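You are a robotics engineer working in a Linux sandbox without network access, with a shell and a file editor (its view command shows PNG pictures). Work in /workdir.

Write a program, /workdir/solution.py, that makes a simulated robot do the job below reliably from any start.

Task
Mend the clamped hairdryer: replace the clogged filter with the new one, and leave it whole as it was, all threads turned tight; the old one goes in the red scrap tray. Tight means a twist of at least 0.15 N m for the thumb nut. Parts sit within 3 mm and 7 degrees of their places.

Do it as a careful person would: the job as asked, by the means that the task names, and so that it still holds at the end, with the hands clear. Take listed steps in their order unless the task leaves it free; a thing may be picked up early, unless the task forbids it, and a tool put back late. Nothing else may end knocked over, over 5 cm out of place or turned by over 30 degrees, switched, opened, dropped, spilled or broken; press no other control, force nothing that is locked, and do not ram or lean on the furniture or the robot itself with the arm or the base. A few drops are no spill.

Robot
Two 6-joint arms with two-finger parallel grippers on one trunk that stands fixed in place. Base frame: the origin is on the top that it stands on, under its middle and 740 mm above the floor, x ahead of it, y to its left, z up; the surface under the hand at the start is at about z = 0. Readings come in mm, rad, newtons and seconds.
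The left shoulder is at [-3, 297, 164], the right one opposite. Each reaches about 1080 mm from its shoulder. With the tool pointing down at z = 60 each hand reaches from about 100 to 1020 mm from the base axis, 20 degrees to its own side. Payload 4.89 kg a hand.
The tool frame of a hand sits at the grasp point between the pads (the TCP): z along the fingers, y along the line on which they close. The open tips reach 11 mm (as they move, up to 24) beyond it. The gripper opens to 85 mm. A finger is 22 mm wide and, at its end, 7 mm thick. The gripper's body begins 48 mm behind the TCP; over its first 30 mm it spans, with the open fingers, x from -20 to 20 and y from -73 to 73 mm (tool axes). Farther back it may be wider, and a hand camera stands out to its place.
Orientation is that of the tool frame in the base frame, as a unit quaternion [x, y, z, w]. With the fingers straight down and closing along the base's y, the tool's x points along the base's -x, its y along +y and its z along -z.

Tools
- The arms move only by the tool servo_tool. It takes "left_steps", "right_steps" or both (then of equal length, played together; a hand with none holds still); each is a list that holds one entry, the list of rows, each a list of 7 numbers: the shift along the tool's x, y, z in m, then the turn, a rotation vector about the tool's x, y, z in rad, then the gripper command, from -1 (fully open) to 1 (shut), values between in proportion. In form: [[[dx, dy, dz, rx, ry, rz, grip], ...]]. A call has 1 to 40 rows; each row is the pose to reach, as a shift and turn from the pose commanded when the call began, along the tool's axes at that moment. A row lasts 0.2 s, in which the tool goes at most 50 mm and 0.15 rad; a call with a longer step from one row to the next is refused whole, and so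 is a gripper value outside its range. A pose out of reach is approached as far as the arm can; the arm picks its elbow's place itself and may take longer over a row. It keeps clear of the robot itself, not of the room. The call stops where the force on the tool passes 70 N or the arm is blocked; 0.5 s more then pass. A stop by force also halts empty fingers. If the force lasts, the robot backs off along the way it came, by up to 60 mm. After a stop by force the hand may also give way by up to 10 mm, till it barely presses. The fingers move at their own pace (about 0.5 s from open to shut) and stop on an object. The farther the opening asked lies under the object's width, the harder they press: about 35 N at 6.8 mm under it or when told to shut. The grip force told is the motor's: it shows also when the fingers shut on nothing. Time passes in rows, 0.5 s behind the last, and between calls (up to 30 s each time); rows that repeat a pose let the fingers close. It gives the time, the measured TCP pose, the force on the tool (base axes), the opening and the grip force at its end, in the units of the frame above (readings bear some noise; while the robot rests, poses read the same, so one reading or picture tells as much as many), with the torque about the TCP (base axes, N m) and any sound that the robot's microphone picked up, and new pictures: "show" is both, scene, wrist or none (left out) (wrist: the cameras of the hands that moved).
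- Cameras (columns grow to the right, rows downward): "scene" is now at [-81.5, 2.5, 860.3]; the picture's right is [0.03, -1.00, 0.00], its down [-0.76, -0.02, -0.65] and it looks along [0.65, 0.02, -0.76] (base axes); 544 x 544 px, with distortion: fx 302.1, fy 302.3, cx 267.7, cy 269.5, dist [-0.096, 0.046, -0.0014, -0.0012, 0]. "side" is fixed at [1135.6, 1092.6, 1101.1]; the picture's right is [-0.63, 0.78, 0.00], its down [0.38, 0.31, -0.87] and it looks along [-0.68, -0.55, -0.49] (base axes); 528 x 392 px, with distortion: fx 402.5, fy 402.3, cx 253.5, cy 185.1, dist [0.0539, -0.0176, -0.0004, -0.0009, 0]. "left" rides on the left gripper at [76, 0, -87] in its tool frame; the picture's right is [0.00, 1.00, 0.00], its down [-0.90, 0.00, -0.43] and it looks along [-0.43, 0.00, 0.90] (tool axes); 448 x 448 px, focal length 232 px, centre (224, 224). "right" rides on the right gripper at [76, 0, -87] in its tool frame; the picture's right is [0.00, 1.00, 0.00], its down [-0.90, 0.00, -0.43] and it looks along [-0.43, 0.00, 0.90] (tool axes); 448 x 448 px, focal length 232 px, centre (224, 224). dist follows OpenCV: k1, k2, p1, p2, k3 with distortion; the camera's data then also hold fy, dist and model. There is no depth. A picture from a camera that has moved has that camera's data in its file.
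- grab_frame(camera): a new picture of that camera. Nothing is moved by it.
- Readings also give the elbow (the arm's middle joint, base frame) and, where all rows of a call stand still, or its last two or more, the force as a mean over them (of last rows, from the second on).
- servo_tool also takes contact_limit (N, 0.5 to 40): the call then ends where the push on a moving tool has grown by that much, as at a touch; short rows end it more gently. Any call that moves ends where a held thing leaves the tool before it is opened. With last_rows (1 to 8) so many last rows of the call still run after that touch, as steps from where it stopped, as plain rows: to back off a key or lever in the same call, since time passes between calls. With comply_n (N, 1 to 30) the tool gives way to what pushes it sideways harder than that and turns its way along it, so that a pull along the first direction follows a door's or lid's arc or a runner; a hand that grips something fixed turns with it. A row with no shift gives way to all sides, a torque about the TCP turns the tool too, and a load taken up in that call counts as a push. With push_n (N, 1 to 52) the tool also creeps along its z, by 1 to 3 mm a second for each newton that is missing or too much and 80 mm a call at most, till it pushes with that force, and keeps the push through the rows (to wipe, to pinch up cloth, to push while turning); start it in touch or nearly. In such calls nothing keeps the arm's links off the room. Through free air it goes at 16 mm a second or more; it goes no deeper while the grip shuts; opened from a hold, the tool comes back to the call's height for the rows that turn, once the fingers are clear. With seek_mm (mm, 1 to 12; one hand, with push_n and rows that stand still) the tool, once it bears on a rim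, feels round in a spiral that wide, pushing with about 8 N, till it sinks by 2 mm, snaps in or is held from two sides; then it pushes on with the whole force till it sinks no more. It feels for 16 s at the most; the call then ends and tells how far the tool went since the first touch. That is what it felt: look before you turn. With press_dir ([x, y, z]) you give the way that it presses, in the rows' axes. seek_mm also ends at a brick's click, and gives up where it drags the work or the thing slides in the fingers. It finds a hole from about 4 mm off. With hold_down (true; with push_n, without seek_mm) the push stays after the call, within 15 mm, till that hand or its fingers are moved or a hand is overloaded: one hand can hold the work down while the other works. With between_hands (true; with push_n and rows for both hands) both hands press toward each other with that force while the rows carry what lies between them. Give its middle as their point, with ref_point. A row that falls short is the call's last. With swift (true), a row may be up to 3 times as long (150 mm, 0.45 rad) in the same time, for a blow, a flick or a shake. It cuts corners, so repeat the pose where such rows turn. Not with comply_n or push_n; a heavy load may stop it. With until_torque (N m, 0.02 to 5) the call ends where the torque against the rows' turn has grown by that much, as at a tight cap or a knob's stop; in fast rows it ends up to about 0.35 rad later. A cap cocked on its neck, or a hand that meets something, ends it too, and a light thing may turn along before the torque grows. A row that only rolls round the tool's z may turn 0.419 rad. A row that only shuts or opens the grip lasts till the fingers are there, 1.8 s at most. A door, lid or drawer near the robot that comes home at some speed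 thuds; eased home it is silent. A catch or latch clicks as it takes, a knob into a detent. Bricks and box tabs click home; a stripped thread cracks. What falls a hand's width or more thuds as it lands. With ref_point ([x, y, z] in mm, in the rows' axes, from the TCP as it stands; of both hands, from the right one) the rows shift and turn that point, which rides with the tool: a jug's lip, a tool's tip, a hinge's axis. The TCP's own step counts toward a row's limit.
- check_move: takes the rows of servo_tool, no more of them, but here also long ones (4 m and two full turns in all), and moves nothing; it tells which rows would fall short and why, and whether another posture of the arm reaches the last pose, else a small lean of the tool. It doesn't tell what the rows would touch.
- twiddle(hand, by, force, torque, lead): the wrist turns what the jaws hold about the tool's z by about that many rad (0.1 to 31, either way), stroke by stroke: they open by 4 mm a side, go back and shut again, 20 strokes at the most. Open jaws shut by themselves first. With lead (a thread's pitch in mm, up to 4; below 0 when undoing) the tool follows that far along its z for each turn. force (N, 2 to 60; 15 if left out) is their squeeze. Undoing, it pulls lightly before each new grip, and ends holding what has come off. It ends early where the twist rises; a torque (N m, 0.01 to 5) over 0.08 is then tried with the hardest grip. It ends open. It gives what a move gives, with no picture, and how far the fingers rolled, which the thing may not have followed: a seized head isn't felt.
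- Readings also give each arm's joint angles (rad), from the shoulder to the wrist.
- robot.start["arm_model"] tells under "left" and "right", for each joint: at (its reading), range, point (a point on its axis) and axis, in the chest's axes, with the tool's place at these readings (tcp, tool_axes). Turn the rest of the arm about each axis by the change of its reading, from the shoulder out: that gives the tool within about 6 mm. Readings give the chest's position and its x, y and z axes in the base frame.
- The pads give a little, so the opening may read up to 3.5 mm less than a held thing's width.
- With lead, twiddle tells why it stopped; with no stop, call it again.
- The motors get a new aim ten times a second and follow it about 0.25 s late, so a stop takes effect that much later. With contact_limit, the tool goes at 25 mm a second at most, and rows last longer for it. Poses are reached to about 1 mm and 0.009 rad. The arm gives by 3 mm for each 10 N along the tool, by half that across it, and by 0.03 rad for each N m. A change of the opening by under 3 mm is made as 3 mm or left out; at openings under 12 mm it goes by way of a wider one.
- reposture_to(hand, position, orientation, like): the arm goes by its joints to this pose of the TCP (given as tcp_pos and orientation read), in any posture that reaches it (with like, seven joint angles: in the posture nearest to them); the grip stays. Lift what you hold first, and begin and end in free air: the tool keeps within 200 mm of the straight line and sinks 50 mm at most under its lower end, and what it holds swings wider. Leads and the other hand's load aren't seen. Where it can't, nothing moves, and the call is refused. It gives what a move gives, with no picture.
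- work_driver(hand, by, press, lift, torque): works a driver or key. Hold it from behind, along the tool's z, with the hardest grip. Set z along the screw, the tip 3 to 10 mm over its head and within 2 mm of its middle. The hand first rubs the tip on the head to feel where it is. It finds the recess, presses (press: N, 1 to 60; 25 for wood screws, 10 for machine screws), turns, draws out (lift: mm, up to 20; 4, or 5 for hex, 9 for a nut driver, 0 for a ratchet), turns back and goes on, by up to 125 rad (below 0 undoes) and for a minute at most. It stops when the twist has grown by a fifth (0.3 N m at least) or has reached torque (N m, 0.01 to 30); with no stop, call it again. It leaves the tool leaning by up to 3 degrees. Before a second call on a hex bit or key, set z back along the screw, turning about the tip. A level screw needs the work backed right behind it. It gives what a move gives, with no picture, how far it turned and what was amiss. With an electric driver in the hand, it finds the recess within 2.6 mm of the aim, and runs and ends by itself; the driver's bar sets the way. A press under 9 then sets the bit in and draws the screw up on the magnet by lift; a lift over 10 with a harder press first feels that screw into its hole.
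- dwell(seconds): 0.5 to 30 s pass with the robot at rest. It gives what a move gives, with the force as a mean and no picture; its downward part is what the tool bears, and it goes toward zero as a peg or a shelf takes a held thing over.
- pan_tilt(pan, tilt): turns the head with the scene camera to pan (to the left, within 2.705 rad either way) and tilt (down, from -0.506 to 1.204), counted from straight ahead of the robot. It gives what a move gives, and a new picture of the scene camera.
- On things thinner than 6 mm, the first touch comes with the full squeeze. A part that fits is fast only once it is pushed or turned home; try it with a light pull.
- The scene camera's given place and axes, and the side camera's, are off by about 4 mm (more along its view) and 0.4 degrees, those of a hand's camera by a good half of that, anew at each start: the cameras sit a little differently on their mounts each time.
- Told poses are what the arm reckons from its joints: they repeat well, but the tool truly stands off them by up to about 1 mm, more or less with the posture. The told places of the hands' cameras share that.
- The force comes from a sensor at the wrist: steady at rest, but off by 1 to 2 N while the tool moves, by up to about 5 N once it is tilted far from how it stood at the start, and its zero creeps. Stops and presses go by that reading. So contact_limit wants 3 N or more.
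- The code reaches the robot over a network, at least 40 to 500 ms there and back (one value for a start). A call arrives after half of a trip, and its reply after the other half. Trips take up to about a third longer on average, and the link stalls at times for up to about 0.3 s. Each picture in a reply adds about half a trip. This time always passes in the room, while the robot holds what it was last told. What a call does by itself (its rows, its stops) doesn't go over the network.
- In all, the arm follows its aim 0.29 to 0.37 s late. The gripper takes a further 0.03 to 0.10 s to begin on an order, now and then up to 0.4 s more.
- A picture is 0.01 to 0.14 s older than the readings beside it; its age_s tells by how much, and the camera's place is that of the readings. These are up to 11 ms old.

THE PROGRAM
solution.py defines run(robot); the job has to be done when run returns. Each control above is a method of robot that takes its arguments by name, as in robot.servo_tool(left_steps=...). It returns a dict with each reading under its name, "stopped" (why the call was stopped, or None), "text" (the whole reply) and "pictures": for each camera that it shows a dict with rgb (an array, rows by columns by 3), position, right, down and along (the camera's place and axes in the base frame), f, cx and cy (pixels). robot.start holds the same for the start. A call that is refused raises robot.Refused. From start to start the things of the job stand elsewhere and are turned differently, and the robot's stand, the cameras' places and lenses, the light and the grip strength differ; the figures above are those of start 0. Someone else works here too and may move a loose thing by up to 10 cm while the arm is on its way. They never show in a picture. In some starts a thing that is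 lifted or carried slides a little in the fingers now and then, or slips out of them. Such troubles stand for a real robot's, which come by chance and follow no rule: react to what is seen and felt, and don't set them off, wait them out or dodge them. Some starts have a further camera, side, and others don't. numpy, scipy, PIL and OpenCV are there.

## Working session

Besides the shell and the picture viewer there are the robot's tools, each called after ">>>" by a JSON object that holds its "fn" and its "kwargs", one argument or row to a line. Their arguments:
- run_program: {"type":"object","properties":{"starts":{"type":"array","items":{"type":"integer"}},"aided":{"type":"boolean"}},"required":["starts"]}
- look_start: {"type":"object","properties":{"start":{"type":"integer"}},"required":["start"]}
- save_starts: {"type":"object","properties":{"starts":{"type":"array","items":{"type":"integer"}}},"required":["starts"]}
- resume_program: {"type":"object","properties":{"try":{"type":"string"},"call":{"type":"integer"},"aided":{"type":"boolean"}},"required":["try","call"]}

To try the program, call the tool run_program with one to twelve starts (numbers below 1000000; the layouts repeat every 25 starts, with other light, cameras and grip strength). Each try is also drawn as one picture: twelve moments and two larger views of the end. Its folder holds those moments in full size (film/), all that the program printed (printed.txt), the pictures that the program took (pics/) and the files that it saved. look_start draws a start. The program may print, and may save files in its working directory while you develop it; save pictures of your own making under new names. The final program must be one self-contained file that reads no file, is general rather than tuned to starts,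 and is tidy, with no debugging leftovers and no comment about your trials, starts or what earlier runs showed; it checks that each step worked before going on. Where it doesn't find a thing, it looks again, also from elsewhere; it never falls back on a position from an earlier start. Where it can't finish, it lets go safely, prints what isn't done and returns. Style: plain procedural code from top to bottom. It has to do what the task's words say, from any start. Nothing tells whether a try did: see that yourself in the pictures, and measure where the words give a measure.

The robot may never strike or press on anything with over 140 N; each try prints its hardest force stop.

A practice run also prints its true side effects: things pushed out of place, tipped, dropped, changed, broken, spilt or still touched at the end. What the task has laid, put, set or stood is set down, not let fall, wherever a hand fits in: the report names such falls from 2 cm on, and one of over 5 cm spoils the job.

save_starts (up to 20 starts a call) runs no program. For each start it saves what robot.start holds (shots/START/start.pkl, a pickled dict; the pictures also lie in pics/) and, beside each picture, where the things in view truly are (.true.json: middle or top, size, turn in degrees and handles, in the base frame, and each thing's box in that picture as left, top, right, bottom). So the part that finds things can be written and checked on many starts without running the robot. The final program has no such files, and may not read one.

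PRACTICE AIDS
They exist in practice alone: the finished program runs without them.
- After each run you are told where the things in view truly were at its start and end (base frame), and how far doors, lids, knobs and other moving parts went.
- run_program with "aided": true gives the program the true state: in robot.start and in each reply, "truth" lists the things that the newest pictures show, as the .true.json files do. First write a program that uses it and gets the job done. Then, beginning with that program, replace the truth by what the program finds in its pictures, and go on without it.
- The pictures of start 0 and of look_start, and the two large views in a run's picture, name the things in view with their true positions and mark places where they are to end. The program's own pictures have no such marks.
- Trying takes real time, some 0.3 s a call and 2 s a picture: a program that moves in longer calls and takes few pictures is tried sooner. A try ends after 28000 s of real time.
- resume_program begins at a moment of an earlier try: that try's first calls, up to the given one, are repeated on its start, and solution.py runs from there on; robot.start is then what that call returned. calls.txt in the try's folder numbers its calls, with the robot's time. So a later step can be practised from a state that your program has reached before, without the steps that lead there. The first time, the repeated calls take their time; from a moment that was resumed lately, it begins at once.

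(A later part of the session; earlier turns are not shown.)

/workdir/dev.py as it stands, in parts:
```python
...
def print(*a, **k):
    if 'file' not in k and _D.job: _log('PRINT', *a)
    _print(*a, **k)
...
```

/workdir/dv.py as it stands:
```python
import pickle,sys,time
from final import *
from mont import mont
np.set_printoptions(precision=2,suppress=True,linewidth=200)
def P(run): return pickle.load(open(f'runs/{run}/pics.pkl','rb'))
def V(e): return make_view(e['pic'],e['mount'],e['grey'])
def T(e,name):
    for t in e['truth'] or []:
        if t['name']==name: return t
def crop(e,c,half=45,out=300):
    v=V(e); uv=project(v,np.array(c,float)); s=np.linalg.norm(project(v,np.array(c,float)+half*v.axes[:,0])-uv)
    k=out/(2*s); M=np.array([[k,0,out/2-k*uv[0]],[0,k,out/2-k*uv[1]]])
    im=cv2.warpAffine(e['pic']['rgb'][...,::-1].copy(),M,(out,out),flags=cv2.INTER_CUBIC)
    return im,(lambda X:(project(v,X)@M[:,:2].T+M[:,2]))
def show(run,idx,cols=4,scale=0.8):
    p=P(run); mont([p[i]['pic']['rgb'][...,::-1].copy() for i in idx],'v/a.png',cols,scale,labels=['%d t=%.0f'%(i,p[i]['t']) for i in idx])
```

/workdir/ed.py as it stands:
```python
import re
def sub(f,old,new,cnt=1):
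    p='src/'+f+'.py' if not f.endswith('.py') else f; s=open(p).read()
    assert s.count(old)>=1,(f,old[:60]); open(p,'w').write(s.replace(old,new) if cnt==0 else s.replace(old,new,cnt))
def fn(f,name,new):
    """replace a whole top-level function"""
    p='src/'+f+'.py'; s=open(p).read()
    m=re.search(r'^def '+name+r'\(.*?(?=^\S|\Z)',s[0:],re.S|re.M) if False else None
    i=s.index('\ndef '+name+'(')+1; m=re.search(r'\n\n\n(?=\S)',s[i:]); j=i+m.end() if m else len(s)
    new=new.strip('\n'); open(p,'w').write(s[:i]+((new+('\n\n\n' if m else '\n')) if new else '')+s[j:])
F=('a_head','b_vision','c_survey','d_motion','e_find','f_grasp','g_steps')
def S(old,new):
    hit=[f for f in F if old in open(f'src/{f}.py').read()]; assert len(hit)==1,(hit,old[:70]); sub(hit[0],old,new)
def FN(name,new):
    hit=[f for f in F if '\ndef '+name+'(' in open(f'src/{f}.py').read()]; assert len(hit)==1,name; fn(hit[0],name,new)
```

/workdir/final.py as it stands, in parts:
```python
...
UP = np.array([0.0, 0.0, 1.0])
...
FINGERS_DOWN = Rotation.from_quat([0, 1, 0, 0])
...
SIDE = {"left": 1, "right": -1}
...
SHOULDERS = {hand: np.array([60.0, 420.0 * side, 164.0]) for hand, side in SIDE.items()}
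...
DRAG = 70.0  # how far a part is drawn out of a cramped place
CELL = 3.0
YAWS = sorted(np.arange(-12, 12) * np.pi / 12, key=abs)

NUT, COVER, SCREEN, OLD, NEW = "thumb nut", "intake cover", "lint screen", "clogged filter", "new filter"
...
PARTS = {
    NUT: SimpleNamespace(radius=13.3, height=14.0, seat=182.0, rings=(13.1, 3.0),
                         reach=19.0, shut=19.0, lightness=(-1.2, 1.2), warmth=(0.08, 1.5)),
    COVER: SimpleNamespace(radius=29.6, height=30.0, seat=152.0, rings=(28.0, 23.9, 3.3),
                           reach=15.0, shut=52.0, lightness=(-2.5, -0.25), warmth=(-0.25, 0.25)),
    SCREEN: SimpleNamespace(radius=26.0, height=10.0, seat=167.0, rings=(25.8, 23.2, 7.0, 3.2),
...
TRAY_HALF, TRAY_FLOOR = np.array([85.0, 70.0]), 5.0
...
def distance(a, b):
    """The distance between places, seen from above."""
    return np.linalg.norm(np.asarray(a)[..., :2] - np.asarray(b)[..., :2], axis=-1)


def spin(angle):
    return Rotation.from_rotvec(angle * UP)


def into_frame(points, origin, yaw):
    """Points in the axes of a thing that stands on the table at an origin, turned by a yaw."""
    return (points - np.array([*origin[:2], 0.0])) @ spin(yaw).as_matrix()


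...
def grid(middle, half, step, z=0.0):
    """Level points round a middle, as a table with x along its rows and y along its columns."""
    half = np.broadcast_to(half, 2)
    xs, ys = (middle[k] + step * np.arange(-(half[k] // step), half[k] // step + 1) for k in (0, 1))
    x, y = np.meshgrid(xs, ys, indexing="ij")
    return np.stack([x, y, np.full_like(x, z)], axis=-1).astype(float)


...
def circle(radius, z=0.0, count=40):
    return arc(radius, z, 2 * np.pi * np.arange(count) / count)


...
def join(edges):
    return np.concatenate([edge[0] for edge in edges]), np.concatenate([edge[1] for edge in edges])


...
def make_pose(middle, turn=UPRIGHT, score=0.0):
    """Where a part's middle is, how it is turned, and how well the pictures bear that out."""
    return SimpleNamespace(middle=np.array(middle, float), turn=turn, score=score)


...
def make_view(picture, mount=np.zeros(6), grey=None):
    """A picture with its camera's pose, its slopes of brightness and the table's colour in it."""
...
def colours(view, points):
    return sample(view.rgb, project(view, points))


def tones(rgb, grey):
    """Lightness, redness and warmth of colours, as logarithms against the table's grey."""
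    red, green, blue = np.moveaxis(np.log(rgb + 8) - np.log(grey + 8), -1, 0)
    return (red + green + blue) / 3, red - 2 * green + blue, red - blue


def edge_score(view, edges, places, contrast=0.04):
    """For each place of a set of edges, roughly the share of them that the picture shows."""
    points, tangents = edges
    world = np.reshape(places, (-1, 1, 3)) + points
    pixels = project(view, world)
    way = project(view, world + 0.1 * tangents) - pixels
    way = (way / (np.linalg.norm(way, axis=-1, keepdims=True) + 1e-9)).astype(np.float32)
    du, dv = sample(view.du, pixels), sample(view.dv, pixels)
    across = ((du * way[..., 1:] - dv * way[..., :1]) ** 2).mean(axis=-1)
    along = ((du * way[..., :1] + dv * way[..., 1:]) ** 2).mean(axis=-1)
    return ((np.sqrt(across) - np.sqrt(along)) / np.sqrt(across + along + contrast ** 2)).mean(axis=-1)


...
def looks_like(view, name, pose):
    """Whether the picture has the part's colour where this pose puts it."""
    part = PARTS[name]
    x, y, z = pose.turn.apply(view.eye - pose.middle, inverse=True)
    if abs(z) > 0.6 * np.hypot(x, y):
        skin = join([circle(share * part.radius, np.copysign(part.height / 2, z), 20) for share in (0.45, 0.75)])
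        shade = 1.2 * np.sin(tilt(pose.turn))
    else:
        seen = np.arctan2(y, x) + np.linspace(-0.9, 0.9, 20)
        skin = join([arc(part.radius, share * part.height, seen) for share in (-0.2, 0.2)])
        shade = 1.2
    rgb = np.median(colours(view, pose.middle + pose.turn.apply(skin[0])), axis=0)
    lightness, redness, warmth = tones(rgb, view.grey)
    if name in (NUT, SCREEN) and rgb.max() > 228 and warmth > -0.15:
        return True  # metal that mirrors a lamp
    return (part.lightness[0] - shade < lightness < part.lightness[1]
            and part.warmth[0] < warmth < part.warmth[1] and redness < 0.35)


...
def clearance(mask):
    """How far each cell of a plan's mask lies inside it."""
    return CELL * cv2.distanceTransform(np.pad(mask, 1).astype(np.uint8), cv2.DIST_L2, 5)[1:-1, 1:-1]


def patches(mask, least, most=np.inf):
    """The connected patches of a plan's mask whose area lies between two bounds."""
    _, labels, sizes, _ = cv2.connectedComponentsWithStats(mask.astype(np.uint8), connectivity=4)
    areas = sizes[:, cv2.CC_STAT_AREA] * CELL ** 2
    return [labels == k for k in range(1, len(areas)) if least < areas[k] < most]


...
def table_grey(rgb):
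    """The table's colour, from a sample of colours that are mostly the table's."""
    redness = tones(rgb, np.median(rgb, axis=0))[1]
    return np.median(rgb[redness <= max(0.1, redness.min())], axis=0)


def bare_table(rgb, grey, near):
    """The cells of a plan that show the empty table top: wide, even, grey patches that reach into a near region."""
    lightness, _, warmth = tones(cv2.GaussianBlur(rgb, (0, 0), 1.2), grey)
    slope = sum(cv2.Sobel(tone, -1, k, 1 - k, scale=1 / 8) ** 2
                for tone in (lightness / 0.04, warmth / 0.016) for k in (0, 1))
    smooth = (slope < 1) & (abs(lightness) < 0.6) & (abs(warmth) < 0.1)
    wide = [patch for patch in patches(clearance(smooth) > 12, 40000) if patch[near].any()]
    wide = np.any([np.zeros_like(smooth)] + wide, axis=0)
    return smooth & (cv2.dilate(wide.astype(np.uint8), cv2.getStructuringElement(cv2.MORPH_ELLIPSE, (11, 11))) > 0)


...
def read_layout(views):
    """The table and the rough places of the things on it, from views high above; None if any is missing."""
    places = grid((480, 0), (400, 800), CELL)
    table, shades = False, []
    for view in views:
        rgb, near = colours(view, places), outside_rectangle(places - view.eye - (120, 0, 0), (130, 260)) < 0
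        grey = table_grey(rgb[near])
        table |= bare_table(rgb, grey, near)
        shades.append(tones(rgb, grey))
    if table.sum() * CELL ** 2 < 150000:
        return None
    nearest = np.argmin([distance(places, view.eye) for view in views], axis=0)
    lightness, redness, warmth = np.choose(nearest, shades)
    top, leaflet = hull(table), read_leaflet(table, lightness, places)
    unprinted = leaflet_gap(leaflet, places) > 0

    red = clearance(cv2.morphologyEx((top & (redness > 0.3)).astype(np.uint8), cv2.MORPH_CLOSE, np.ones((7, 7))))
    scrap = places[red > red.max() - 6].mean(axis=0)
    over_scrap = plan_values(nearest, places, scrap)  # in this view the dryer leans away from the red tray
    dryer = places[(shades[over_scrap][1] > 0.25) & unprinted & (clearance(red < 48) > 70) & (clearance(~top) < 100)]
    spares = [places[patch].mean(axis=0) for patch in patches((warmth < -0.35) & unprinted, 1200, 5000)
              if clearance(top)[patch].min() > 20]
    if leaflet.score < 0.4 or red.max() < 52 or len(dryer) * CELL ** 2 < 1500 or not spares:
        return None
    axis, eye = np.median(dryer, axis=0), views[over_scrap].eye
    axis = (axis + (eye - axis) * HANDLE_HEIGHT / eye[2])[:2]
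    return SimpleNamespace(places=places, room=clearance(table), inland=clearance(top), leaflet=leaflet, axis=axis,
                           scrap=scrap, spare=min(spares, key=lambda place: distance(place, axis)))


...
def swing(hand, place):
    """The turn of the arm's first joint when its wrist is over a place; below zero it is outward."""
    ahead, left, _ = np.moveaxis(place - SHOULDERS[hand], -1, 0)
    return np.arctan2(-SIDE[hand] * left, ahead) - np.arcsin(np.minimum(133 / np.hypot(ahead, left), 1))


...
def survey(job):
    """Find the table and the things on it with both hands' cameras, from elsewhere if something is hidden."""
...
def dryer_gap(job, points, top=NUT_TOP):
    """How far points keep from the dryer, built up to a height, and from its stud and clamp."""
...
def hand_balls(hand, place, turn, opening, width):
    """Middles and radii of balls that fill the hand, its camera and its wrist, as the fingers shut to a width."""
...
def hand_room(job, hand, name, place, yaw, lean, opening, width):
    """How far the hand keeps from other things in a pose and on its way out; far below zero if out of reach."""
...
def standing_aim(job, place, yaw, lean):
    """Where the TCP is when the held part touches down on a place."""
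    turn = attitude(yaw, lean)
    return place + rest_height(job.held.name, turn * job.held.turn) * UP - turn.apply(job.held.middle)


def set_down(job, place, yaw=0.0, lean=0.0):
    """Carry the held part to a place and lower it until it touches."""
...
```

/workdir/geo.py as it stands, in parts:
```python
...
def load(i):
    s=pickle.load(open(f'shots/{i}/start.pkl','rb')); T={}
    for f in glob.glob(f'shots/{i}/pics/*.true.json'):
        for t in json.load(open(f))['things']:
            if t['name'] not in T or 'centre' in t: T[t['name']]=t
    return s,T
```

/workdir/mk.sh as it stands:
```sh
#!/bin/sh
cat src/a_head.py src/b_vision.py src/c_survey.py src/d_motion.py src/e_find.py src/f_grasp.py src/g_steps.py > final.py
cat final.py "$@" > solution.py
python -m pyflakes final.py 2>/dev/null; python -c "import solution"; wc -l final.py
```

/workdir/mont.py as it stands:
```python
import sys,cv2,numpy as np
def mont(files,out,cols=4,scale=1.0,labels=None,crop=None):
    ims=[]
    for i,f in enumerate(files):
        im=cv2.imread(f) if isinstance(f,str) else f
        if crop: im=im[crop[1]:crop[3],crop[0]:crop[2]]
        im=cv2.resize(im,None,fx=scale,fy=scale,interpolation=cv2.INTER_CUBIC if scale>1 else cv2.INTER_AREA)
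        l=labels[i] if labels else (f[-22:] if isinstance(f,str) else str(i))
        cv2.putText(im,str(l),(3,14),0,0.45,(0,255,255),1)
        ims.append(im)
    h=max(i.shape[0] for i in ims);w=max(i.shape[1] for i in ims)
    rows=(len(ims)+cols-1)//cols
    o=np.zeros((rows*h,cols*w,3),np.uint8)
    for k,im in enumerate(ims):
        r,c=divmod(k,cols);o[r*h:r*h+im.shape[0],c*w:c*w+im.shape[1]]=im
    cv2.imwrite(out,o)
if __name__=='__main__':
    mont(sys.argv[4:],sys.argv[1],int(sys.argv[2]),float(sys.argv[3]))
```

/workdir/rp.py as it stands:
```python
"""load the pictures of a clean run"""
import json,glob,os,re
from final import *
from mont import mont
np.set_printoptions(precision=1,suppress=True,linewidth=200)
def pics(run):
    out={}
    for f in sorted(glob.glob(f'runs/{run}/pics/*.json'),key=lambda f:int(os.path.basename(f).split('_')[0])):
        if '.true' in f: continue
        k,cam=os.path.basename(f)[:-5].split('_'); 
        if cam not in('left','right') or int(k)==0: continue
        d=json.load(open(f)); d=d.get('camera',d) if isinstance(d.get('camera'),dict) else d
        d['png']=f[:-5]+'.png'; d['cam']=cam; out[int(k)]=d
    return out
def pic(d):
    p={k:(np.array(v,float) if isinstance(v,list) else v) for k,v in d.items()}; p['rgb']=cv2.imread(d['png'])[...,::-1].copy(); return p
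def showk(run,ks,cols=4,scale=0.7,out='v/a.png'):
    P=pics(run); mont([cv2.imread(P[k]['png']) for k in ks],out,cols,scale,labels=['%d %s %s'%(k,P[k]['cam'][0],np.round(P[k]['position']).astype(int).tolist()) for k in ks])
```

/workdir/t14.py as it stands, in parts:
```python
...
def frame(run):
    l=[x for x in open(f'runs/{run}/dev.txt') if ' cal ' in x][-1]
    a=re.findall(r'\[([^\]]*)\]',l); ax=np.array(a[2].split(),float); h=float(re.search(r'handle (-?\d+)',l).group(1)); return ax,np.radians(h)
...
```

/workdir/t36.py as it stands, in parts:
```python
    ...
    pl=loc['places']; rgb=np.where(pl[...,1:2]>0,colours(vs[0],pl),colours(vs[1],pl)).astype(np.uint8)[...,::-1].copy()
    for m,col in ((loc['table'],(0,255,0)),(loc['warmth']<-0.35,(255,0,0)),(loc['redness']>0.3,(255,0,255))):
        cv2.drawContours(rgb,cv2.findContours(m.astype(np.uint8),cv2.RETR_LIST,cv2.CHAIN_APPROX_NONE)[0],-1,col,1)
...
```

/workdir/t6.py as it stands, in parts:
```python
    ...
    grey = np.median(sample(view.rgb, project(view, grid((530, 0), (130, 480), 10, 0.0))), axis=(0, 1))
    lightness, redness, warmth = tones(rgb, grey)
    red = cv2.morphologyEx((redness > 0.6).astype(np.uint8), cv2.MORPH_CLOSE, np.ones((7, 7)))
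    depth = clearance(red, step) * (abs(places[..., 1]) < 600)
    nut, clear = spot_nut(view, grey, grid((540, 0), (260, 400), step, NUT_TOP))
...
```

View /workdir/v/a.png

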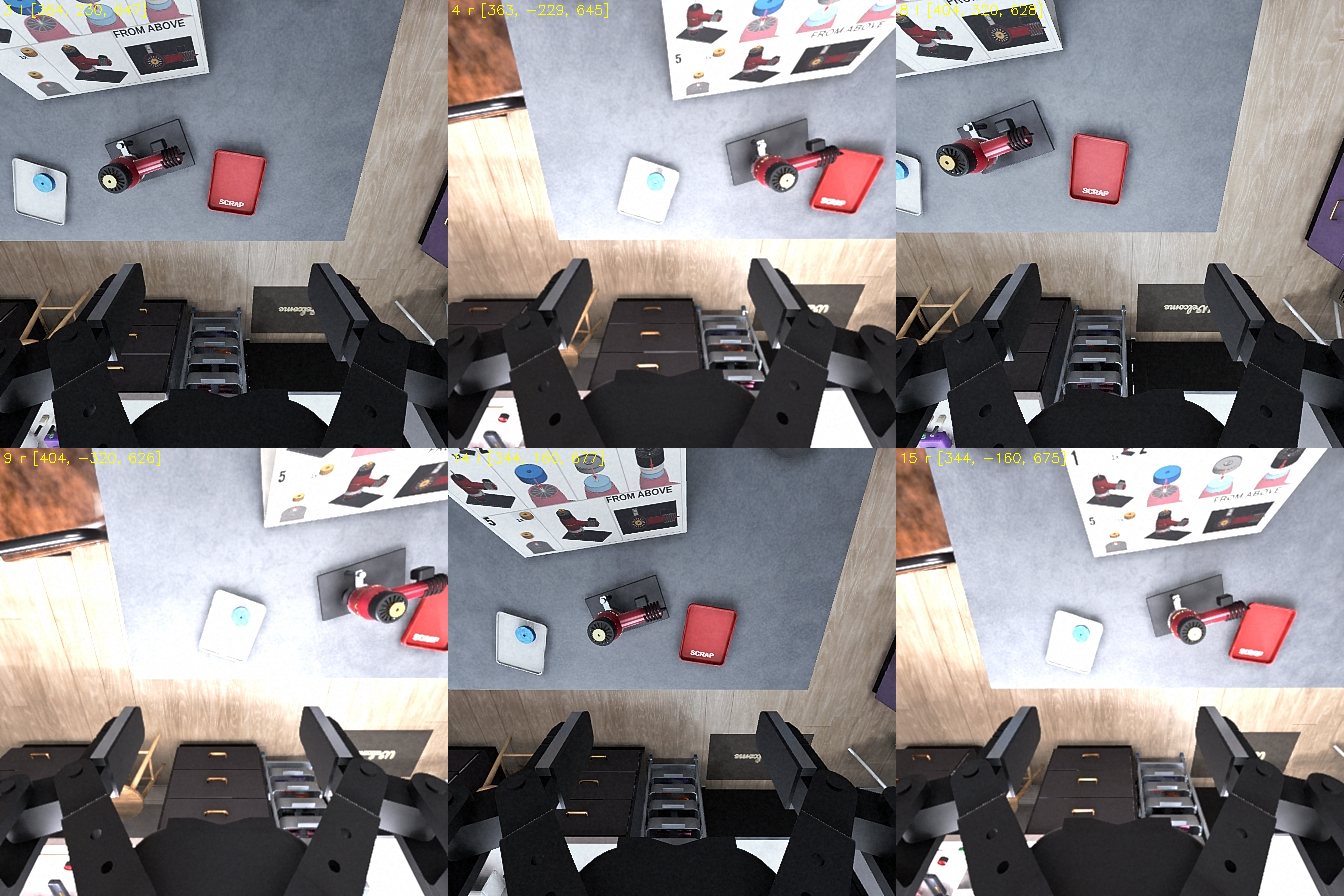

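```bash
cd /workdir && cat > t38.py <<'E'
from rp import *
import sys
for run in sys.argv[1:]:
    P=pics(run); print(run)
    for cam in SIDE:
        out=[]
        for k in sorted(P):
            if P[k]['cam']!=cam: continue
            p=pic(P[k]); im=p['rgb'].astype(float)
            top=im[:230].reshape(-1,3); s=top.max(1)-top.min(1)
            out.append((k,int(p['position'][2]),int(np.median(top[s<35].mean(1))),int(im.mean()),int(im[400:440,180:270].mean())))
        print(' ',cam,' '.join('%d:z%d g%d m%d b%d |'%o for o in out[:16]))
E
python t38.py 033_start74 033_start69 031_start65; ls runs | grep -E 'start(14|15|20)$'
python - <<'E'
import sys; sys.path.insert(0,'/workdir')
import os; os.chdir('/workdir')
from rp import *
P=pics('033_start74')
for k in sorted(P):
    v=make_view(pic(P[k])); pl=grid(v.eye+(120,0,0),(130,260),6); g=table_grey(colours(v,pl).reshape(-1,3))
    rgb=colours(v,np.array([538,-272,20])+circle(15)[0]); m=np.median(rgb,0); print(k,P[k]['cam'],g,m,np.round(tones(m,g),2).tolist())
E
```

```text
033_start74
  left 3:z647 g138 m106 b21 | 8:z628 g164 m120 b27 | 14:z676 g130 m101 b21 |
  right 4:z645 g216 m152 b37 | 9:z625 g239 m162 b43 | 15:z675 g211 m153 b39 |
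033_start69
  left 3:z647 g151 m114 b21 | 8:z387 g146 m109 b22 | 10:z387 g153 m114 b21 | 13:z387 g167 m123 b28 | 15:z327 g154 m117 b23 | 18:z327 g161 m118 b26 | 20:z327 g151 m112 b23 | 22:z327 g162 m124 b20 | 25:z305 g146 m107 b26 | 29:z324 g141 m106 b17 | 187:z325 g150 m112 b26 | 189:z326 g164 m124 b27 | 192:z324 g161 m121 b21 | 196:z304 g148 m110 b26 | 202:z263 g144 m106 b23 | 217:z326 g149 m110 b18 |
  right 4:z645 g183 m127 b25 | 33:z385 g164 m123 b27 | 35:z386 g144 m106 b22 | 37:z325 g156 m119 b22 | 40:z325 g152 m113 b25 | 42:z325 g153 m115 b23 | 45:z324 g151 m114 b18 | 47:z303 g144 m107 b25 | 51:z322 g159 m119 b23 | 54:z324 g155 m116 b27 | 57:z323 g158 m119 b25 | 61:z333 g144 m106 b21 | 74:z323 g143 m105 b21 | 77:z324 g151 m113 b20 | 81:z333 g150 m111 b22 | 93:z323 g147 m108 b22 |
031_start65
  left 3:z647 g110 m92 b22 | 9:z387 g136 m103 b29 | 11:z387 g134 m102 b29 | 13:z328 g134 m110 b28 | 16:z327 g135 m101 b29 | 18:z327 g132 m98 b28 | 20:z326 g136 m112 b22 | 23:z305 g128 m100 b31 | 27:z324 g129 m99 b27 | 186:z325 g132 m104 b31 | 188:z325 g145 m110 b31 | 190:z325 g132 m101 b28 | 194:z304 g119 m93 b28 | 201:z263 g131 m101 b33 | 216:z326 g129 m104 b28 | 218:z325 g131 m98 b25 |
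  right 4:z645 g101 m75 b17 | 31:z385 g117 m87 b21 | 33:z385 g112 m85 b21 | 35:z325 g113 m94 b21 | 38:z325 g114 m84 b23 | 40:z324 g111 m83 b21 | 42:z325 g116 m93 b17 | 45:z303 g116 m89 b25 | 49:z323 g116 m86 b18 | 51:z322 g110 m84 b22 | 54:z323 g125 m92 b24 | 58:z333 g106 m81 b18 | 70:z324 g120 m93 b23 | 73:z323 g108 m80 b17 | 77:z333 g117 m91 b21 | 89:z324 g111 m85 b20 |
029_start14
029_start15
029_start20
3 left [128.3 136.9 151.1] [121.8 201.8 235.9] [0.25, -0.36000001430511475, -0.47999998927116394]
4 right [219.5 224.4 239.1] [195.9 253.5 253.7] [0.019999999552965164, -0.28999999165534973, -0.17000000178813934]
8 left [152.7 162.4 176. ] [0. 0. 0.] [-3.059999942779541, -0.019999999552965164, 0.14000000059604645]
9 right [244.9 249.8 254.1] [210.8 253.9 254.1] [-0.03999999910593033, -0.18000000715255737, -0.14000000059604645]
14 left [118.6 126.9 140.6] [110.5 194.6 239. ] [0.2800000011920929, -0.3700000047683716, -0.5699999928474426]
15 right [213.9 218.7 233.4] [191.3 253.5 254. ] [0.03999999910593033, -0.3100000023841858, -0.1899999976158142]
```

```bash
cd /workdir && cat > e16.py <<'E'
from ed import *
S('''def edge_score(view, edges, places, contrast=0.04):''','''def pale_blue(rgb, grey):
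    """Whether colours are a blue that has paled because the picture is burnt out there."""
    return (rgb[..., 2] > BURNT_OUT) & (rgb[..., 0] < BURNT_OUT - 12) & (tones(rgb, grey)[2] < -0.1)


def edge_score(view, edges, places, contrast=0.04):''')
S('''CELL = 3.0
''','''CELL = 3.0
BURNT_OUT = 248  # a picture's values from here on no longer tell how bright a thing is
''')
S('''        return True  # metal that mirrors a lamp
''','''        return True  # metal that mirrors a lamp
    if name == NEW and pale_blue(rgb, view.grey):
        return True
''')
S('''    smooth = (slope < 1) & (abs(lightness) < 0.6) & (abs(warmth) < 0.1)
''','''    smooth = (slope < 1) & (abs(lightness) < 0.6) & (abs(warmth) < 0.1) & (rgb[..., 1] < BURNT_OUT)
''')
S('''        shades.append(tones(rgb, grey))
''','''        lightness, redness, warmth = tones(rgb, grey)
        shades.append((lightness, redness, (warmth < -0.35) | pale_blue(rgb, grey)))
''')
S('''    lightness, redness, warmth = np.choose(nearest, shades)''','''    lightness, redness, blue = np.choose(nearest, shades)''')
S('''patches((warmth < -0.35) & unprinted, 1200, 5000)''','''patches((blue > 0) & unprinted, 1200, 5000)''')
E
python e16.py && ./mk.sh && sed -i "s/(loc\['warmth'\]<-0.35,(255,0,0))/(loc['blue']>0,(255,0,0))/; /warmth at spare/d" t36.py && python t36.py 033_start74
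```

```text
1543 final.py
0 True table 485010 leaflet namespace(middle=array([304., -12.,   0.]), yaw=np.float64(0.15000000000000058), score=np.float64(0.9722364544868469)) red 76.13489 dryer 8334 spares [array([ 537.7, -276.3,    0. ])] grey [219.4 224.3 239. ]
2 True table 401922 leaflet namespace(middle=array([304., -18.,   0.]), yaw=np.float64(0.15000000000000058), score=np.float64(0.9434701800346375)) red 75.0 dryer 8874 spares [array([ 536.9, -275.7,    0. ])] grey [244.9 249.8 254.1]
4 True table 509787 leaflet namespace(middle=array([304., -18.,   0.]), yaw=np.float64(0.15000000000000058), score=np.float64(0.972028911113739)) red 76.1814 dryer 7605 spares [array([ 537.6, -277.4,    0. ])] grey [213.9 218.8 233.3]
```

View /workdir/v/a.png

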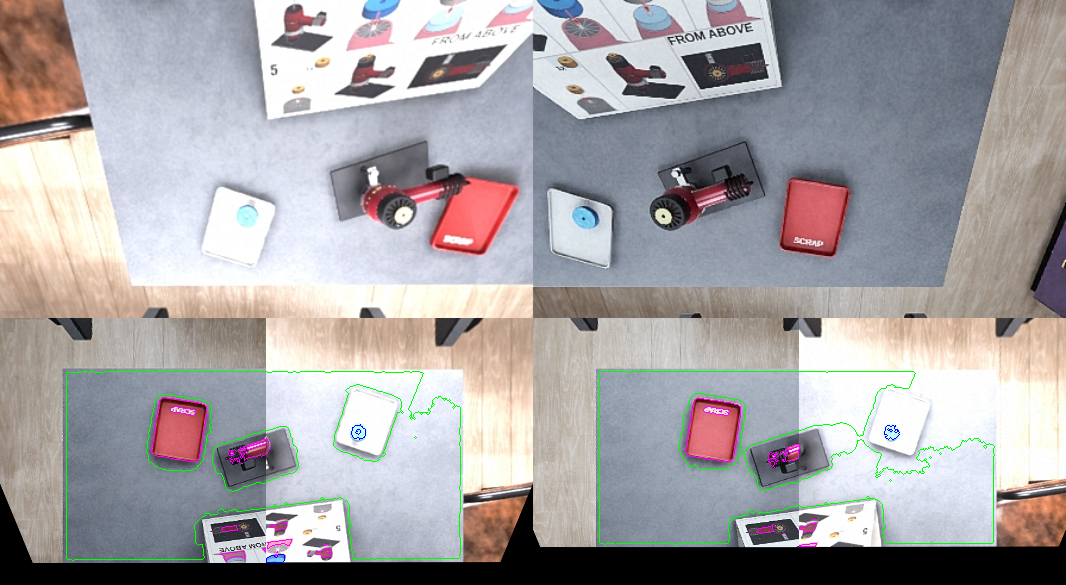

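```bash
cd /workdir && python t26.py 028,029 | tail -8; cat > t39.py <<'E'
from dv import *
import glob,json,sys, final as Fi
from multiprocessing import Pool
def truth(n):
    tr={}
    for m in (n%25,1000+n%25,1025+n%25,1050+n%25):
        for f in glob.glob(f'shots/{m}/pics/*.true.json'):
            for t in json.load(open(f))['things']:
                if 'centre' in t: tr[t['name']]=t
    return tr
def grey(p):
    v=make_view(p); return Fi.table_grey(colours(v,grid(v.eye+(120,0,0),(130,260),6)).reshape(-1,3))
def job(d):
    n=int(d[14:]); ps=pickle.load(open(d+'/survey.pkl','rb')); tr=truth(n); rng=np.random.default_rng(n); out=[]
    base=Fi.read_layout([make_view(p) for p in ps[:2]])
    for lv in ((235,None),(None,235),(225,225),(95,95),(None,215),(215,None)):
        casts=[1+0.07*rng.uniform(-1,1)*np.array([1,0,-1]) for _ in range(2)]
        for k in range(0,6,2):
            vs=[]
            for p,l,c in zip(ps[k:k+2],lv,casts):
                if l:
                    g=grey(p); q=dict(p); q['rgb']=np.clip(p['rgb']*(l*rng.uniform(0.96,1.04)*c/g),0,254).astype(np.uint8); p=q
                vs.append(make_view(p))
            L=Fi.read_layout(vs)
            if L: break
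        if not L: out.append((n,lv,'NONE')); continue
        e=np.array([distance(L.axis,tr[NUT]['centre']),distance(L.scrap,tr['red scrap tray']['centre']),distance(L.spare,tr[NEW]['centre']),abs(into_frame(L.leaflet.middle,base.leaflet.middle,base.leaflet.yaw)[0]),np.degrees(abs(L.leaflet.yaw-base.leaflet.yaw)),((L.room>45)&(base.inland==0)).sum()*9,(L.inland>0).sum()/(base.inland>0).sum()*100])
        bad=e[0]>80 or e[1]>25 or e[2]>25 or e[3]>15 or e[4]>6 or e[5]>0 or e[6]<75
        if bad or k: out.append((n,lv,k,e,'BAD' if bad else ''))
    return out
if __name__=='__main__':
    with Pool(4) as p:
        for o in p.map(job,sorted(glob.glob('runs/02[89]_*'))):
            for r in o: print(*r)
E
nproc; time python t39.py
```

```text
n k axis scrap spare qx qy yaw score headqx qy area time
[[   0.      0.     28.38    1.15    0.22 -103.55  -12.67   -1.      0.78 -114.78  -26.06    0.86    0.29]
 [  15.5     1.     39.39    3.91    3.38  -95.89    2.92    0.42    0.97 -105.55    4.52    0.98    0.34]
 [1011.      4.     61.87    9.27   10.5   -91.57   10.84    1.84    1.    -95.16   84.91    1.22    0.46]]
2multiprocessing.pool.RemoteTraceback: 
"""
Traceback (most recent call last):
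  File "/workdir/t39.py", line 24, in job
    L=Fi.read_layout(vs)
  File "/workdir/final.py", line 475, in read_layout
    if table.sum() * CELL ** 2 < 150000:
       ^^^^^^^^^
AttributeError: 'bool' object has no attribute 'sum'
"""

The above exception was the direct cause of the following exception:

Traceback (most recent call last):
  File "/workdir/t39.py", line 33, in <module>
    for o in p.map(job,sorted(glob.glob('runs/02[89]_*'))):
             ~~~~~^^^^^^^^^^^^^^^^^^^^^^^^^^^^^^^^^^^^^^^^
AttributeError: 'bool' object has no attribute 'sum'

real	0m40.191s
user	1m2.568s
sys	0m13.908s
```

```bash
cd /workdir && ls runs/030_start53 runs/030_start53/film; head -c 1500 runs/030_start53/calls.txt; ls runs | grep -E 'start(3|28|53|1003)$'
```

```text
runs/030_start53:
calls.txt
film
film.png
pics
printed.txt
solution.py

runs/030_start53/film:
00_0s.png
01_19s.png
02_44s.png
03_63s.png
04_143s.png
05_267s.png
06_322s.png
07_402s.png
08_475s.png
09_561s.png
10_722s.png
11_872s.png
1 2.1 s servo_tool
2 4.1 s servo_tool
3 4.2 s grab_frame
4 4.4 s grab_frame
5 7.0 s servo_tool
6 9.2 s servo_tool
7 9.3 s grab_frame
8 10.7 s servo_tool
9 10.8 s grab_frame
10 14.0 s servo_tool
11 14.1 s grab_frame
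12 17.4 s servo_tool
13 17.5 s grab_frame
14 18.9 s servo_tool
15 19.1 s grab_frame
16 22.3 s servo_tool
17 22.4 s grab_frame
18 25.7 s servo_tool
19 25.8 s grab_frame
20 26.9 s servo_tool
21 29.4 s servo_tool
22 29.5 s grab_frame
23 32.3 s servo_tool
24 34.8 s servo_tool
25 34.9 s grab_frame
26 36.1 s servo_tool
27 36.2 s grab_frame
28 39.4 s servo_tool
29 39.5 s grab_frame
30 42.8 s servo_tool
31 42.9 s grab_frame
32 44.4 s servo_tool
33 44.5 s grab_frame
34 47.7 s servo_tool
35 47.8 s grab_frame
36 51.1 s servo_tool
37 51.2 s grab_frame
38 52.2 s servo_tool
39 54.0 s servo_tool
40 54.1 s grab_frame
41 57.6 s servo_tool
42 57.7 s grab_frame
43 59.2 s servo_tool
44 59.3 s grab_frame
45 60.6 s servo_tool
46 61.8 s servo_tool
47 62.8 s servo_tool
48 62.9 s grab_frame
49 64.0 s servo_tool
50 67.0 s servo_tool
51 67.9 s servo_tool
52 68.8 s servo_tool
53 69.8 s servo_tool
54 136.0 s twiddle
55 137.0 s servo_tool
56 141.3 s servo_tool
57 143.3 s servo_tool
58 143.4 s grab_frame
59 145.0 s servo_tool
60 145.1 s grab_frame
61 146.5 s servo_tool
62 147.8 s servo_tool
63 148.7 s servo_tool
64 148.8 s grab_frame
65 150.0 s servo_tool
66 152.7 s servo_tool
67 153.7 s servo_tool
68 154.6 s servo_tool
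69 155.6 s servo_tool
70 224.3 s twiddle
71 225.3 s servo_tool
72 229.6 s se010_start3
014_start3
016_start3
017_start3
020_start3
021_start3
028_start1003
028_start3
030_start28
030_start53
```

```bash
cd /workdir && sed -i 's/for k in range(0,6,2):/for k in range(0,len(ps),2):/; s/Pool(4)/Pool(2)/' t39.py && time python t39.py
```

```text
9 (235, None) NONE
9 (None, 235) NONE
9 (225, 225) 0 [71.92 33.46  3.73  0.    1.43  0.   91.76] BAD
9 (215, None) 0 [ 66.47  30.43   3.76   0.     0.     0.   100.4 ] BAD
10 (235, None) 2 [60.09 19.88  3.41  0.    0.    0.   92.05] 
13 (235, None) 2 [29.54  6.8   6.29  0.    0.    0.   92.22] 
19 (235, None) 0 [ 80.44  20.51   5.38   1.5    1.43   0.   100.  ] BAD
19 (225, 225) 0 [ 80.44  20.51   4.81   0.     1.43   0.   100.12] BAD
19 (215, None) 0 [80.44 20.49  5.38  0.    1.43  0.   99.99] BAD
22 (None, 235) 2 [35.02  8.27  1.74  0.    0.    0.   90.04] 
real	0m31.063s
user	0m53.643s
sys	0m6.247s
```

```bash
cd /workdir && python - <<'E'
from rp import *
for n in range(25):
    tr={}
    for m in (n,1000+n,1025+n):
        for f in glob.glob(f'shots/{m}/pics/*.true.json'):
            for t in json.load(open(f))['things']:
                if 'centre' in t: tr[t['name']]=t
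    if 'dryer leaflet' not in tr: continue
    l=tr['dryer leaflet']; yaw=np.radians(l['yaw']-90); foot=np.array(l['centre'])+spin(yaw).apply([96,0,0])
    s=np.array(tr['red scrap tray']['centre']); q=into_frame(s,foot,yaw)
    print(n,'leaflet',np.array(l['centre']),l['yaw'],l.get('size'),'scrap',s[:2],'in foot frame',q[:2],'swing %.2f'%swing('left',s))
E
```

```text
0 leaflet [311.  -5. 133.] 91.0 [420.0, 193.0, 265.0] scrap [614. 231.] in foot frame [211.1 230.7] swing 0.10
1 leaflet [226. -67. 133.] 99.0 [420.0, 193.0, 265.0] scrap [545. 151.] in foot frame [253.2 165.4] swing 0.26
3 leaflet [210.  84. 133.] 95.0 [420.0, 193.0, 265.0] scrap [478. 349.] in foot frame [194.1 240.6] swing -0.15
5 leaflet [301.  26. 133.] 101.0 [420.0, 193.0, 265.0] scrap [588. 277.] in foot frame [233.6 191.6] swing 0.02
9 leaflet [298.  15. 133.] 100.0 [420.0, 193.0, 265.0] scrap [592. 234.] in foot frame [231.6 164.6] swing 0.10
10 leaflet [238. -70. 133.] 91.0 [420.0, 193.0, 265.0] scrap [494. 181.] in foot frame [164.3 246.5] swing 0.23
12 leaflet [270.  77. 133.] 94.0 [420.0, 193.0, 265.0] scrap [529. 347.] in foot frame [181.2 251.3] swing -0.13
13 leaflet [201. -86. 133.] 92.0 [420.0, 193.0, 265.0] scrap [524. 178.] in foot frame [236.  252.6] swing 0.22
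14 leaflet [264. -39. 133.] 71.0 [420.0, 193.0, 265.0] scrap [612. 231.] in foot frame [145.1 368.6] swing 0.10
15 leaflet [243.  42. 133.] 77.0 [420.0, 193.0, 265.0] scrap [511. 269.] in foot frame [114.1 281.5] swing 0.04
16 leaflet [288. 155. 133.] 94.0 [420.0, 193.0, 265.0] scrap [553. 369.] in foot frame [183.3 195. ] swing -0.17
17 leaflet [ 257. -133.  133.] 75.0 [420.0, 193.0, 265.0] scrap [620. 177.] in foot frame [174.4 393.4] swing 0.19
18 leaflet [286.  19. 133.] 98.0 [420.0, 193.0, 265.0] scrap [527. 347.] in foot frame [188.3 291.3] swing -0.13
19 leaflet [247.  71. 133.] 81.0 [420.0, 193.0, 265.0] scrap [527. 374.] in foot frame [133.2 343.1] swing -0.19
20 leaflet [217. -34. 133.] 99.0 [420.0, 193.0, 265.0] scrap [524. 263.] in foot frame [253.7 245.3] swing 0.05
21 leaflet [214. -24. 133.] 94.0 [420.0, 193.0, 265.0] scrap [500. 239.] in foot frame [207.6 242.4] swing 0.11
22 leaflet [235. -29. 133.] 102.0 [420.0, 193.0, 265.0] scrap [512. 233.] in foot frame [229.4 198.7] swing 0.12
23 leaflet [237.  93. 133.] 100.0 [420.0, 193.0, 265.0] scrap [511. 311.] in foot frame [211.7 167.1] swing -0.05
24 leaflet [210. -28. 133.] 98.0 [420.0, 193.0, 265.0] scrap [542. 260.] in foot frame [272.9 239. ] swing 0.06
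```

```bash
cd /workdir && cat > t40.py <<'E'
from t39 import *
d='runs/028_start9'; ps=pickle.load(open(d+'/survey.pkl','rb')); print(len(ps)); row=[]
for lv in ((None,None),(235,None),(None,235),(225,225)):
    vs=[]
    for p,l in zip(ps[:2],lv):
        if l: g=grey(p); q=dict(p); q['rgb']=np.clip(p['rgb']*(l/g),0,254).astype(np.uint8); p=q
        vs.append(make_view(p))
    loc={}
    def tr(frame,ev,arg):
        if frame.f_code.co_name!='read_layout': return None
        def inner(frame,ev,arg):
            if ev=='return': loc.update(frame.f_locals)
            return inner
        return inner
    sys.settrace(tr); L=Fi.read_layout(vs); sys.settrace(None)
    print(lv,L is not None,'table',loc['table'].sum()*9,'leaflet',loc['leaflet'].score,'red',loc['red'].max(),'dryer',len(loc.get('dryer',[]))*9,'spares',loc.get('spares'))
    pl=loc['places']; rgb=np.where(pl[...,1:2]>0,colours(vs[0],pl),colours(vs[1],pl)).astype(np.uint8)[...,::-1].copy()
    for m,col in ((loc['table'],(0,255,0)),(loc['blue']>0,(255,0,0)),(loc['redness']>0.3,(255,0,255))):
        cv2.drawContours(rgb,cv2.findContours(m.astype(np.uint8),cv2.RETR_LIST,cv2.CHAIN_APPROX_NONE)[0],-1,col,1)
    row.append(rgb[::-1,::-1].copy())
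cv2.imwrite('v/a.png',np.vstack([np.hstack(row[:2]),np.hstack(row[2:])]))
E
python t40.py
```

```text
2
(None, None) True table 515340 leaflet 0.9982079267501831 red 77.36279 dryer 9495 spares [array([ 554.41, -307.73,    0.  ])]
(235, None) True table 471609 leaflet 0.9128710031509399 red 53.362793 dryer 15012 spares [array([ 554.41, -307.73,    0.  ])]
(None, 235) True table 430614 leaflet 0.9841240048408508 red 77.36279 dryer 9495 spares [array([ 552.25, -306.83,    0.  ])]
(225, 225) True table 411768 leaflet 0.9254034161567688 red 63.0 dryer 13617 spares [array([ 553.27, -306.92,    0.  ])]
```

View /workdir/v/a.png

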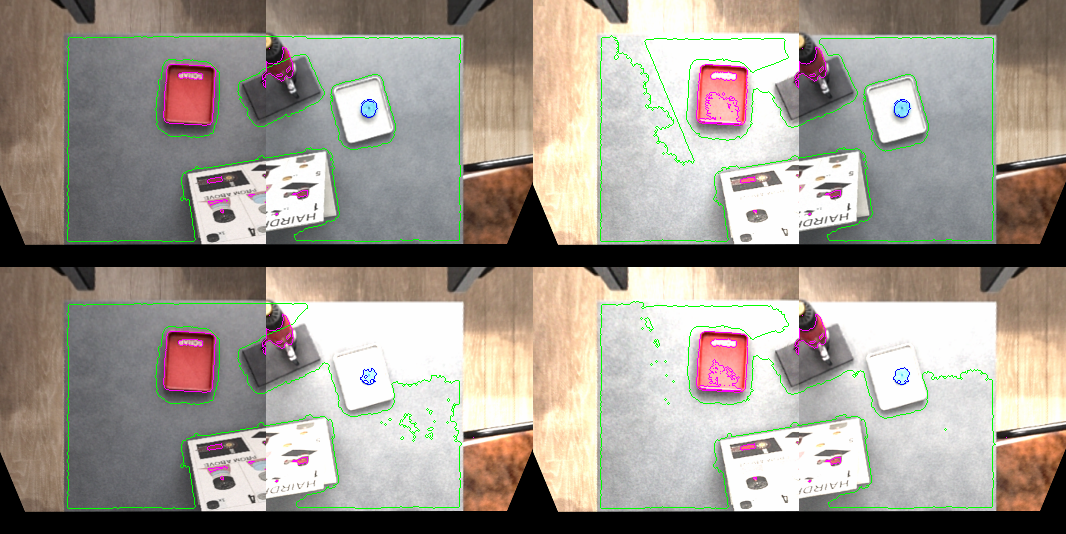

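```bash
cd /workdir && cat > t41.py <<'E'
from rp import *
def truth(n):
    tr={}
    for m in (n,1000+n,1025+n,1050+n):
        for f in glob.glob(f'shots/{m}/pics/*.true.json'):
            for t in json.load(open(f))['things']:
                if 'centre' in t: tr[t['name']]=t
    return tr
def upper_arm(hand,place):
    sh=SHOULDERS[hand]; w=place+242*UP; arm=spin(-SIDE[hand]*swing(hand,w)); fwd=arm.apply([1,0,0]); out=arm.apply([0,SIDE[hand],0])
    r=(w-sh)@fwd-100; h=w[2]-sh[2]; d=np.hypot(r,h)
    el=np.arctan2(h,r)+np.arccos(np.clip((425**2+d*d-392**2)/(2*425*d),-1,1))
    return sh-138*out+np.outer(np.linspace(0,425,43),np.cos(el)*fwd+np.sin(el)*UP),el
if __name__=='__main__':
  for n in range(25):
    tr=truth(n)
    if 'red scrap tray' not in tr: continue
    ax=np.array(tr[NUT]['centre'][:2]); d=tr['clamped hairdryer']; h=np.array(d['centre'][:2])-ax
    job=SimpleNamespace(axis=ax,handle=np.radians(d['yaw']))
    s=np.array(tr['red scrap tray']['centre']); p=np.array([*s[:2],29.])
    g=min((dryer_gap(job,hand_balls('left',p+z*UP,FINGERS_DOWN,64,52)[0])-hand_balls('left',p,FINGERS_DOWN,64,52)[1]).min() for z in range(0,100,10))
    txt=''
    if 'dryer leaflet' in tr:
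        l=tr['dryer leaflet']; yaw=np.radians(l['yaw']-90); foot=np.array([*l['centre'][:2],0])+spin(yaw).apply([96,0,0])
        top=foot+spin(yaw).apply(np.linspace([-153,-210,265],[-153,210,265],85))
        def gp(hand,q): return np.linalg.norm(upper_arm(hand,q)[0][:,None]-top,axis=-1).min()
        sp=np.array([*tr[NEW]['centre'][:2],29.])
        txt='upper arm to top edge L %.0f  (-30x %.0f, -30y %.0f, both %.0f) R %.0f'%(gp('left',p),gp('left',p-(30,0,0)),gp('left',p-(0,30,0)),gp('left',p-(30,30,0)),gp('right',sp))
    print(n,'handle %.0f/%.0f'%(d['yaw'],np.degrees(np.arctan2(h[1],h[0]))),'tray yaw',tr['red scrap tray']['yaw'],'dist %.0f'%distance(ax,s),'gap to dryer %.0f'%g,txt)
E
python t41.py
```

```text
0 handle 31/49 tray yaw 67.0 dist 298 gap to dryer 117 upper arm to top edge L 156  (-30x 165, -30y 157, both 167) R 160
1 handle 65/84 tray yaw 79.0 dist 332 gap to dryer 134 upper arm to top edge L 155  (-30x 160, -30y 154, both 160) R 100
2 handle 50/68 tray yaw 99.0 dist 295 gap to dryer 136 upper arm to top edge L 91  (-30x 93, -30y 92, both 96) R 120
3 handle 77/96 tray yaw 69.0 dist 307 gap to dryer 77 upper arm to top edge L 38  (-30x 43, -30y 47, both 53) R 190
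5 handle 57/76 tray yaw 91.0 dist 245 gap to dryer 56 upper arm to top edge L 115  (-30x 122, -30y 117, both 125) R 210
6 handle 122/139 tray yaw 88.0 dist 251 gap to dryer 46 upper arm to top edge L 173  (-30x 180, -30y 175, both 183) R 51
7 handle 87/106 tray yaw 92.0 dist 264 gap to dryer 59 
8 handle 34/53 tray yaw 97.0 dist 363 gap to dryer 192 upper arm to top edge L 144  (-30x 151, -30y 149, both 157) R 99
9 handle 114/133 tray yaw 86.0 dist 307 gap to dryer 83 upper arm to top edge L 122  (-30x 130, -30y 124, both 133) R 190
10 handle 65/84 tray yaw 115.0 dist 336 gap to dryer 142 upper arm to top edge L 178  (-30x 185, -30y 180, both 187) R 72
11 handle 76/95 tray yaw 89.0 dist 333 gap to dryer 104 
12 handle 90/109 tray yaw 79.0 dist 382 gap to dryer 159 upper arm to top edge L 91  (-30x 97, -30y 98, both 105) R 196
13 handle 108/126 tray yaw 101.0 dist 263 gap to dryer 66 upper arm to top edge L 167  (-30x 172, -30y 167, both 173) R 51
14 handle 41/61 tray yaw 113.0 dist 293 gap to dryer 108 upper arm to top edge L 190  (-30x 200, -30y 191, both 201) R 73
15 handle 92/110 tray yaw 91.0 dist 355 gap to dryer 125 upper arm to top edge L 149  (-30x 157, -30y 155, both 163) R 141
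16 handle 58/76 tray yaw 110.0 dist 283 gap to dryer 121 upper arm to top edge L 103  (-30x 109, -30y 110, both 117) R 278
17 handle 110/128 tray yaw 104.0 dist 351 gap to dryer 158 upper arm to top edge L 233  (-30x 241, -30y 230, both 240) R 27
18 handle 90/109 tray yaw 86.0 dist 293 gap to dryer 62 upper arm to top edge L 116  (-30x 120, -30y 120, both 125) R 178
19 handle 39/59 tray yaw 98.0 dist 304 gap to dryer 122 upper arm to top edge L 109  (-30x 114, -30y 115, both 122) R 173
20 handle 102/121 tray yaw 85.0 dist 246 gap to dryer 16 upper arm to top edge L 124  (-30x 127, -30y 125, both 128) R 103
21 handle 134/153 tray yaw 122.0 dist 260 gap to dryer 67 upper arm to top edge L 119  (-30x 124, -30y 122, both 128) R 100
22 handle 53/73 tray yaw 82.0 dist 255 gap to dryer 73 upper arm to top edge L 129  (-30x 133, -30y 130, both 135) R 131
23 handle 115/134 tray yaw 81.0 dist 311 gap to dryer 88 upper arm to top edge L 52  (-30x 58, -30y 59, both 66) R 200
24 handle 107/126 tray yaw 81.0 dist 263 gap to dryer 76 upper arm to top edge L 114  (-30x 117, -30y 114, both 118) R 98
```

```bash
cd /workdir && cat > e17.py <<'E'
from ed import *
S('''from scipy.optimize import least_squares, minimize
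''','''from scipy.ndimage import binary_fill_holes
from scipy.optimize import least_squares, minimize
''')
S('''    red = clearance(cv2.morphologyEx((top & (redness > 0.3)).astype(np.uint8), cv2.MORPH_CLOSE, np.ones((7, 7))))
''','''    red = cv2.morphologyEx((top & (redness > 0.3)).astype(np.uint8), cv2.MORPH_CLOSE, np.ones((7, 7)))
    red = clearance(binary_fill_holes(red))
''')
S('''places[redness > 0.25] if kind == "scrap"''','''places[redness > 0.15] if kind == "scrap"''')
S('''def let_go(job):''','''def roomy_yaw(job, place):
    """The least turn with which the hand keeps well clear of other things as it comes down on a place."""
    name = job.held.name
    width = 2 * PARTS[name].radius

    def room(yaw):
        return hand_room(job, job.hand, name, standing_aim(job, place + 15 * UP, yaw, 0), yaw, 0, width + 12, width)

    return max(YAWS, key=lambda yaw: min(room(yaw), 10))


def let_go(job):''')
S('''        set_down(job, job.trays["scrap"].middle + TRAY_FLOOR * UP)
''','''        floor = job.trays["scrap"].middle + TRAY_FLOOR * UP
        set_down(job, floor, roomy_yaw(job, floor))
''')
E
python e17.py && ./mk.sh && python t26.py 028,029 | tail -5 && python t39.py; cat > t42.py <<'E'
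from t41 import *
for n in range(25):
    tr=truth(n)
    if 'red scrap tray' not in tr or 'dryer leaflet' not in tr: continue
    ax=np.array(tr[NUT]['centre'][:2]); d=tr['clamped hairdryer']; s=np.array([*tr['red scrap tray']['centre'][:2],0.])
    l=tr['dryer leaflet']; yaw=np.radians(l['yaw']-90); foot=np.array([*l['centre'][:2],0])+spin(yaw).apply([96,0,0])
    out=[]
    for closer in (0,20,40):
        a=ax+closer*(s[:2]-ax)/distance(s,ax)
        job=SimpleNamespace(axis=a,handle=np.radians(d['yaw']),hand='left',layout=SimpleNamespace(leaflet=SimpleNamespace(middle=foot,yaw=yaw)),
            trays={'scrap':SimpleNamespace(middle=s,yaw=np.radians(tr['red scrap tray']['yaw']-90))},poses={OLD:make_pose([*a,159.5])},
            held=SimpleNamespace(name=OLD,middle=np.array([0,0,16.5]),turn=FINGERS_DOWN.inv()))
        y=roomy_yaw(job,s+5*UP); out.append('%.2f (%.0f)'%(y,hand_room(job,'left',OLD,standing_aim(job,s+20*UP,y,0),y,0,64,52)))
    print(n,*out)
E
python t42.py
```

```text
1557 final.py
n k axis scrap spare qx qy yaw score headqx qy area time
[[   0.      0.     28.38    1.15    0.22 -103.55  -12.67   -1.      0.78 -114.78  -26.06    0.86    0.3 ]
 [  15.5     1.     39.39    3.91    3.38  -95.89    2.92    0.42    0.97 -105.55    4.52    0.98    0.34]
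 [1011.      4.     61.87    9.27   10.5   -91.57   10.84    1.84    1.    -95.16   84.91    1.22    0.48]]
9 (None, 235) NONE
22 (None, 235) 2 [35.02  8.27  1.74  0.    0.    0.   90.04] 
0 0.00 (18) 0.00 (18) 0.00 (18)
1 0.00 (18) 0.00 (18) 0.00 (18)
2 0.00 (18) 0.00 (18) 0.00 (18)
3 0.00 (18) 0.00 (18) 0.00 (18)
5 0.00 (18) 0.00 (18) 0.00 (18)
6 0.00 (18) 0.00 (18) 0.00 (15)
8 0.00 (18) 0.00 (18) 0.00 (18)
9 0.00 (18) 0.00 (18) 0.00 (18)
10 0.00 (18) 0.00 (18) 0.00 (18)
12 0.00 (18) 0.00 (18) 0.00 (18)
13 0.00 (18) 0.00 (18) 0.00 (18)
14 0.00 (18) 0.00 (18) 0.00 (18)
15 0.00 (18) 0.00 (18) 0.00 (18)
16 0.00 (18) 0.00 (18) 0.00 (18)
17 0.00 (18) 0.00 (18) 0.00 (18)
18 0.00 (18) 0.00 (18) 0.00 (18)
19 0.00 (18) 0.00 (18) 0.00 (18)
20 0.00 (16) 0.52 (10) -1.05 (16)
21 0.00 (18) 0.00 (18) 0.00 (18)
22 0.00 (18) 0.00 (18) 0.00 (18)
23 0.00 (18) 0.00 (18) 0.00 (18)
24 0.00 (18) 0.00 (18) 0.00 (18)
```

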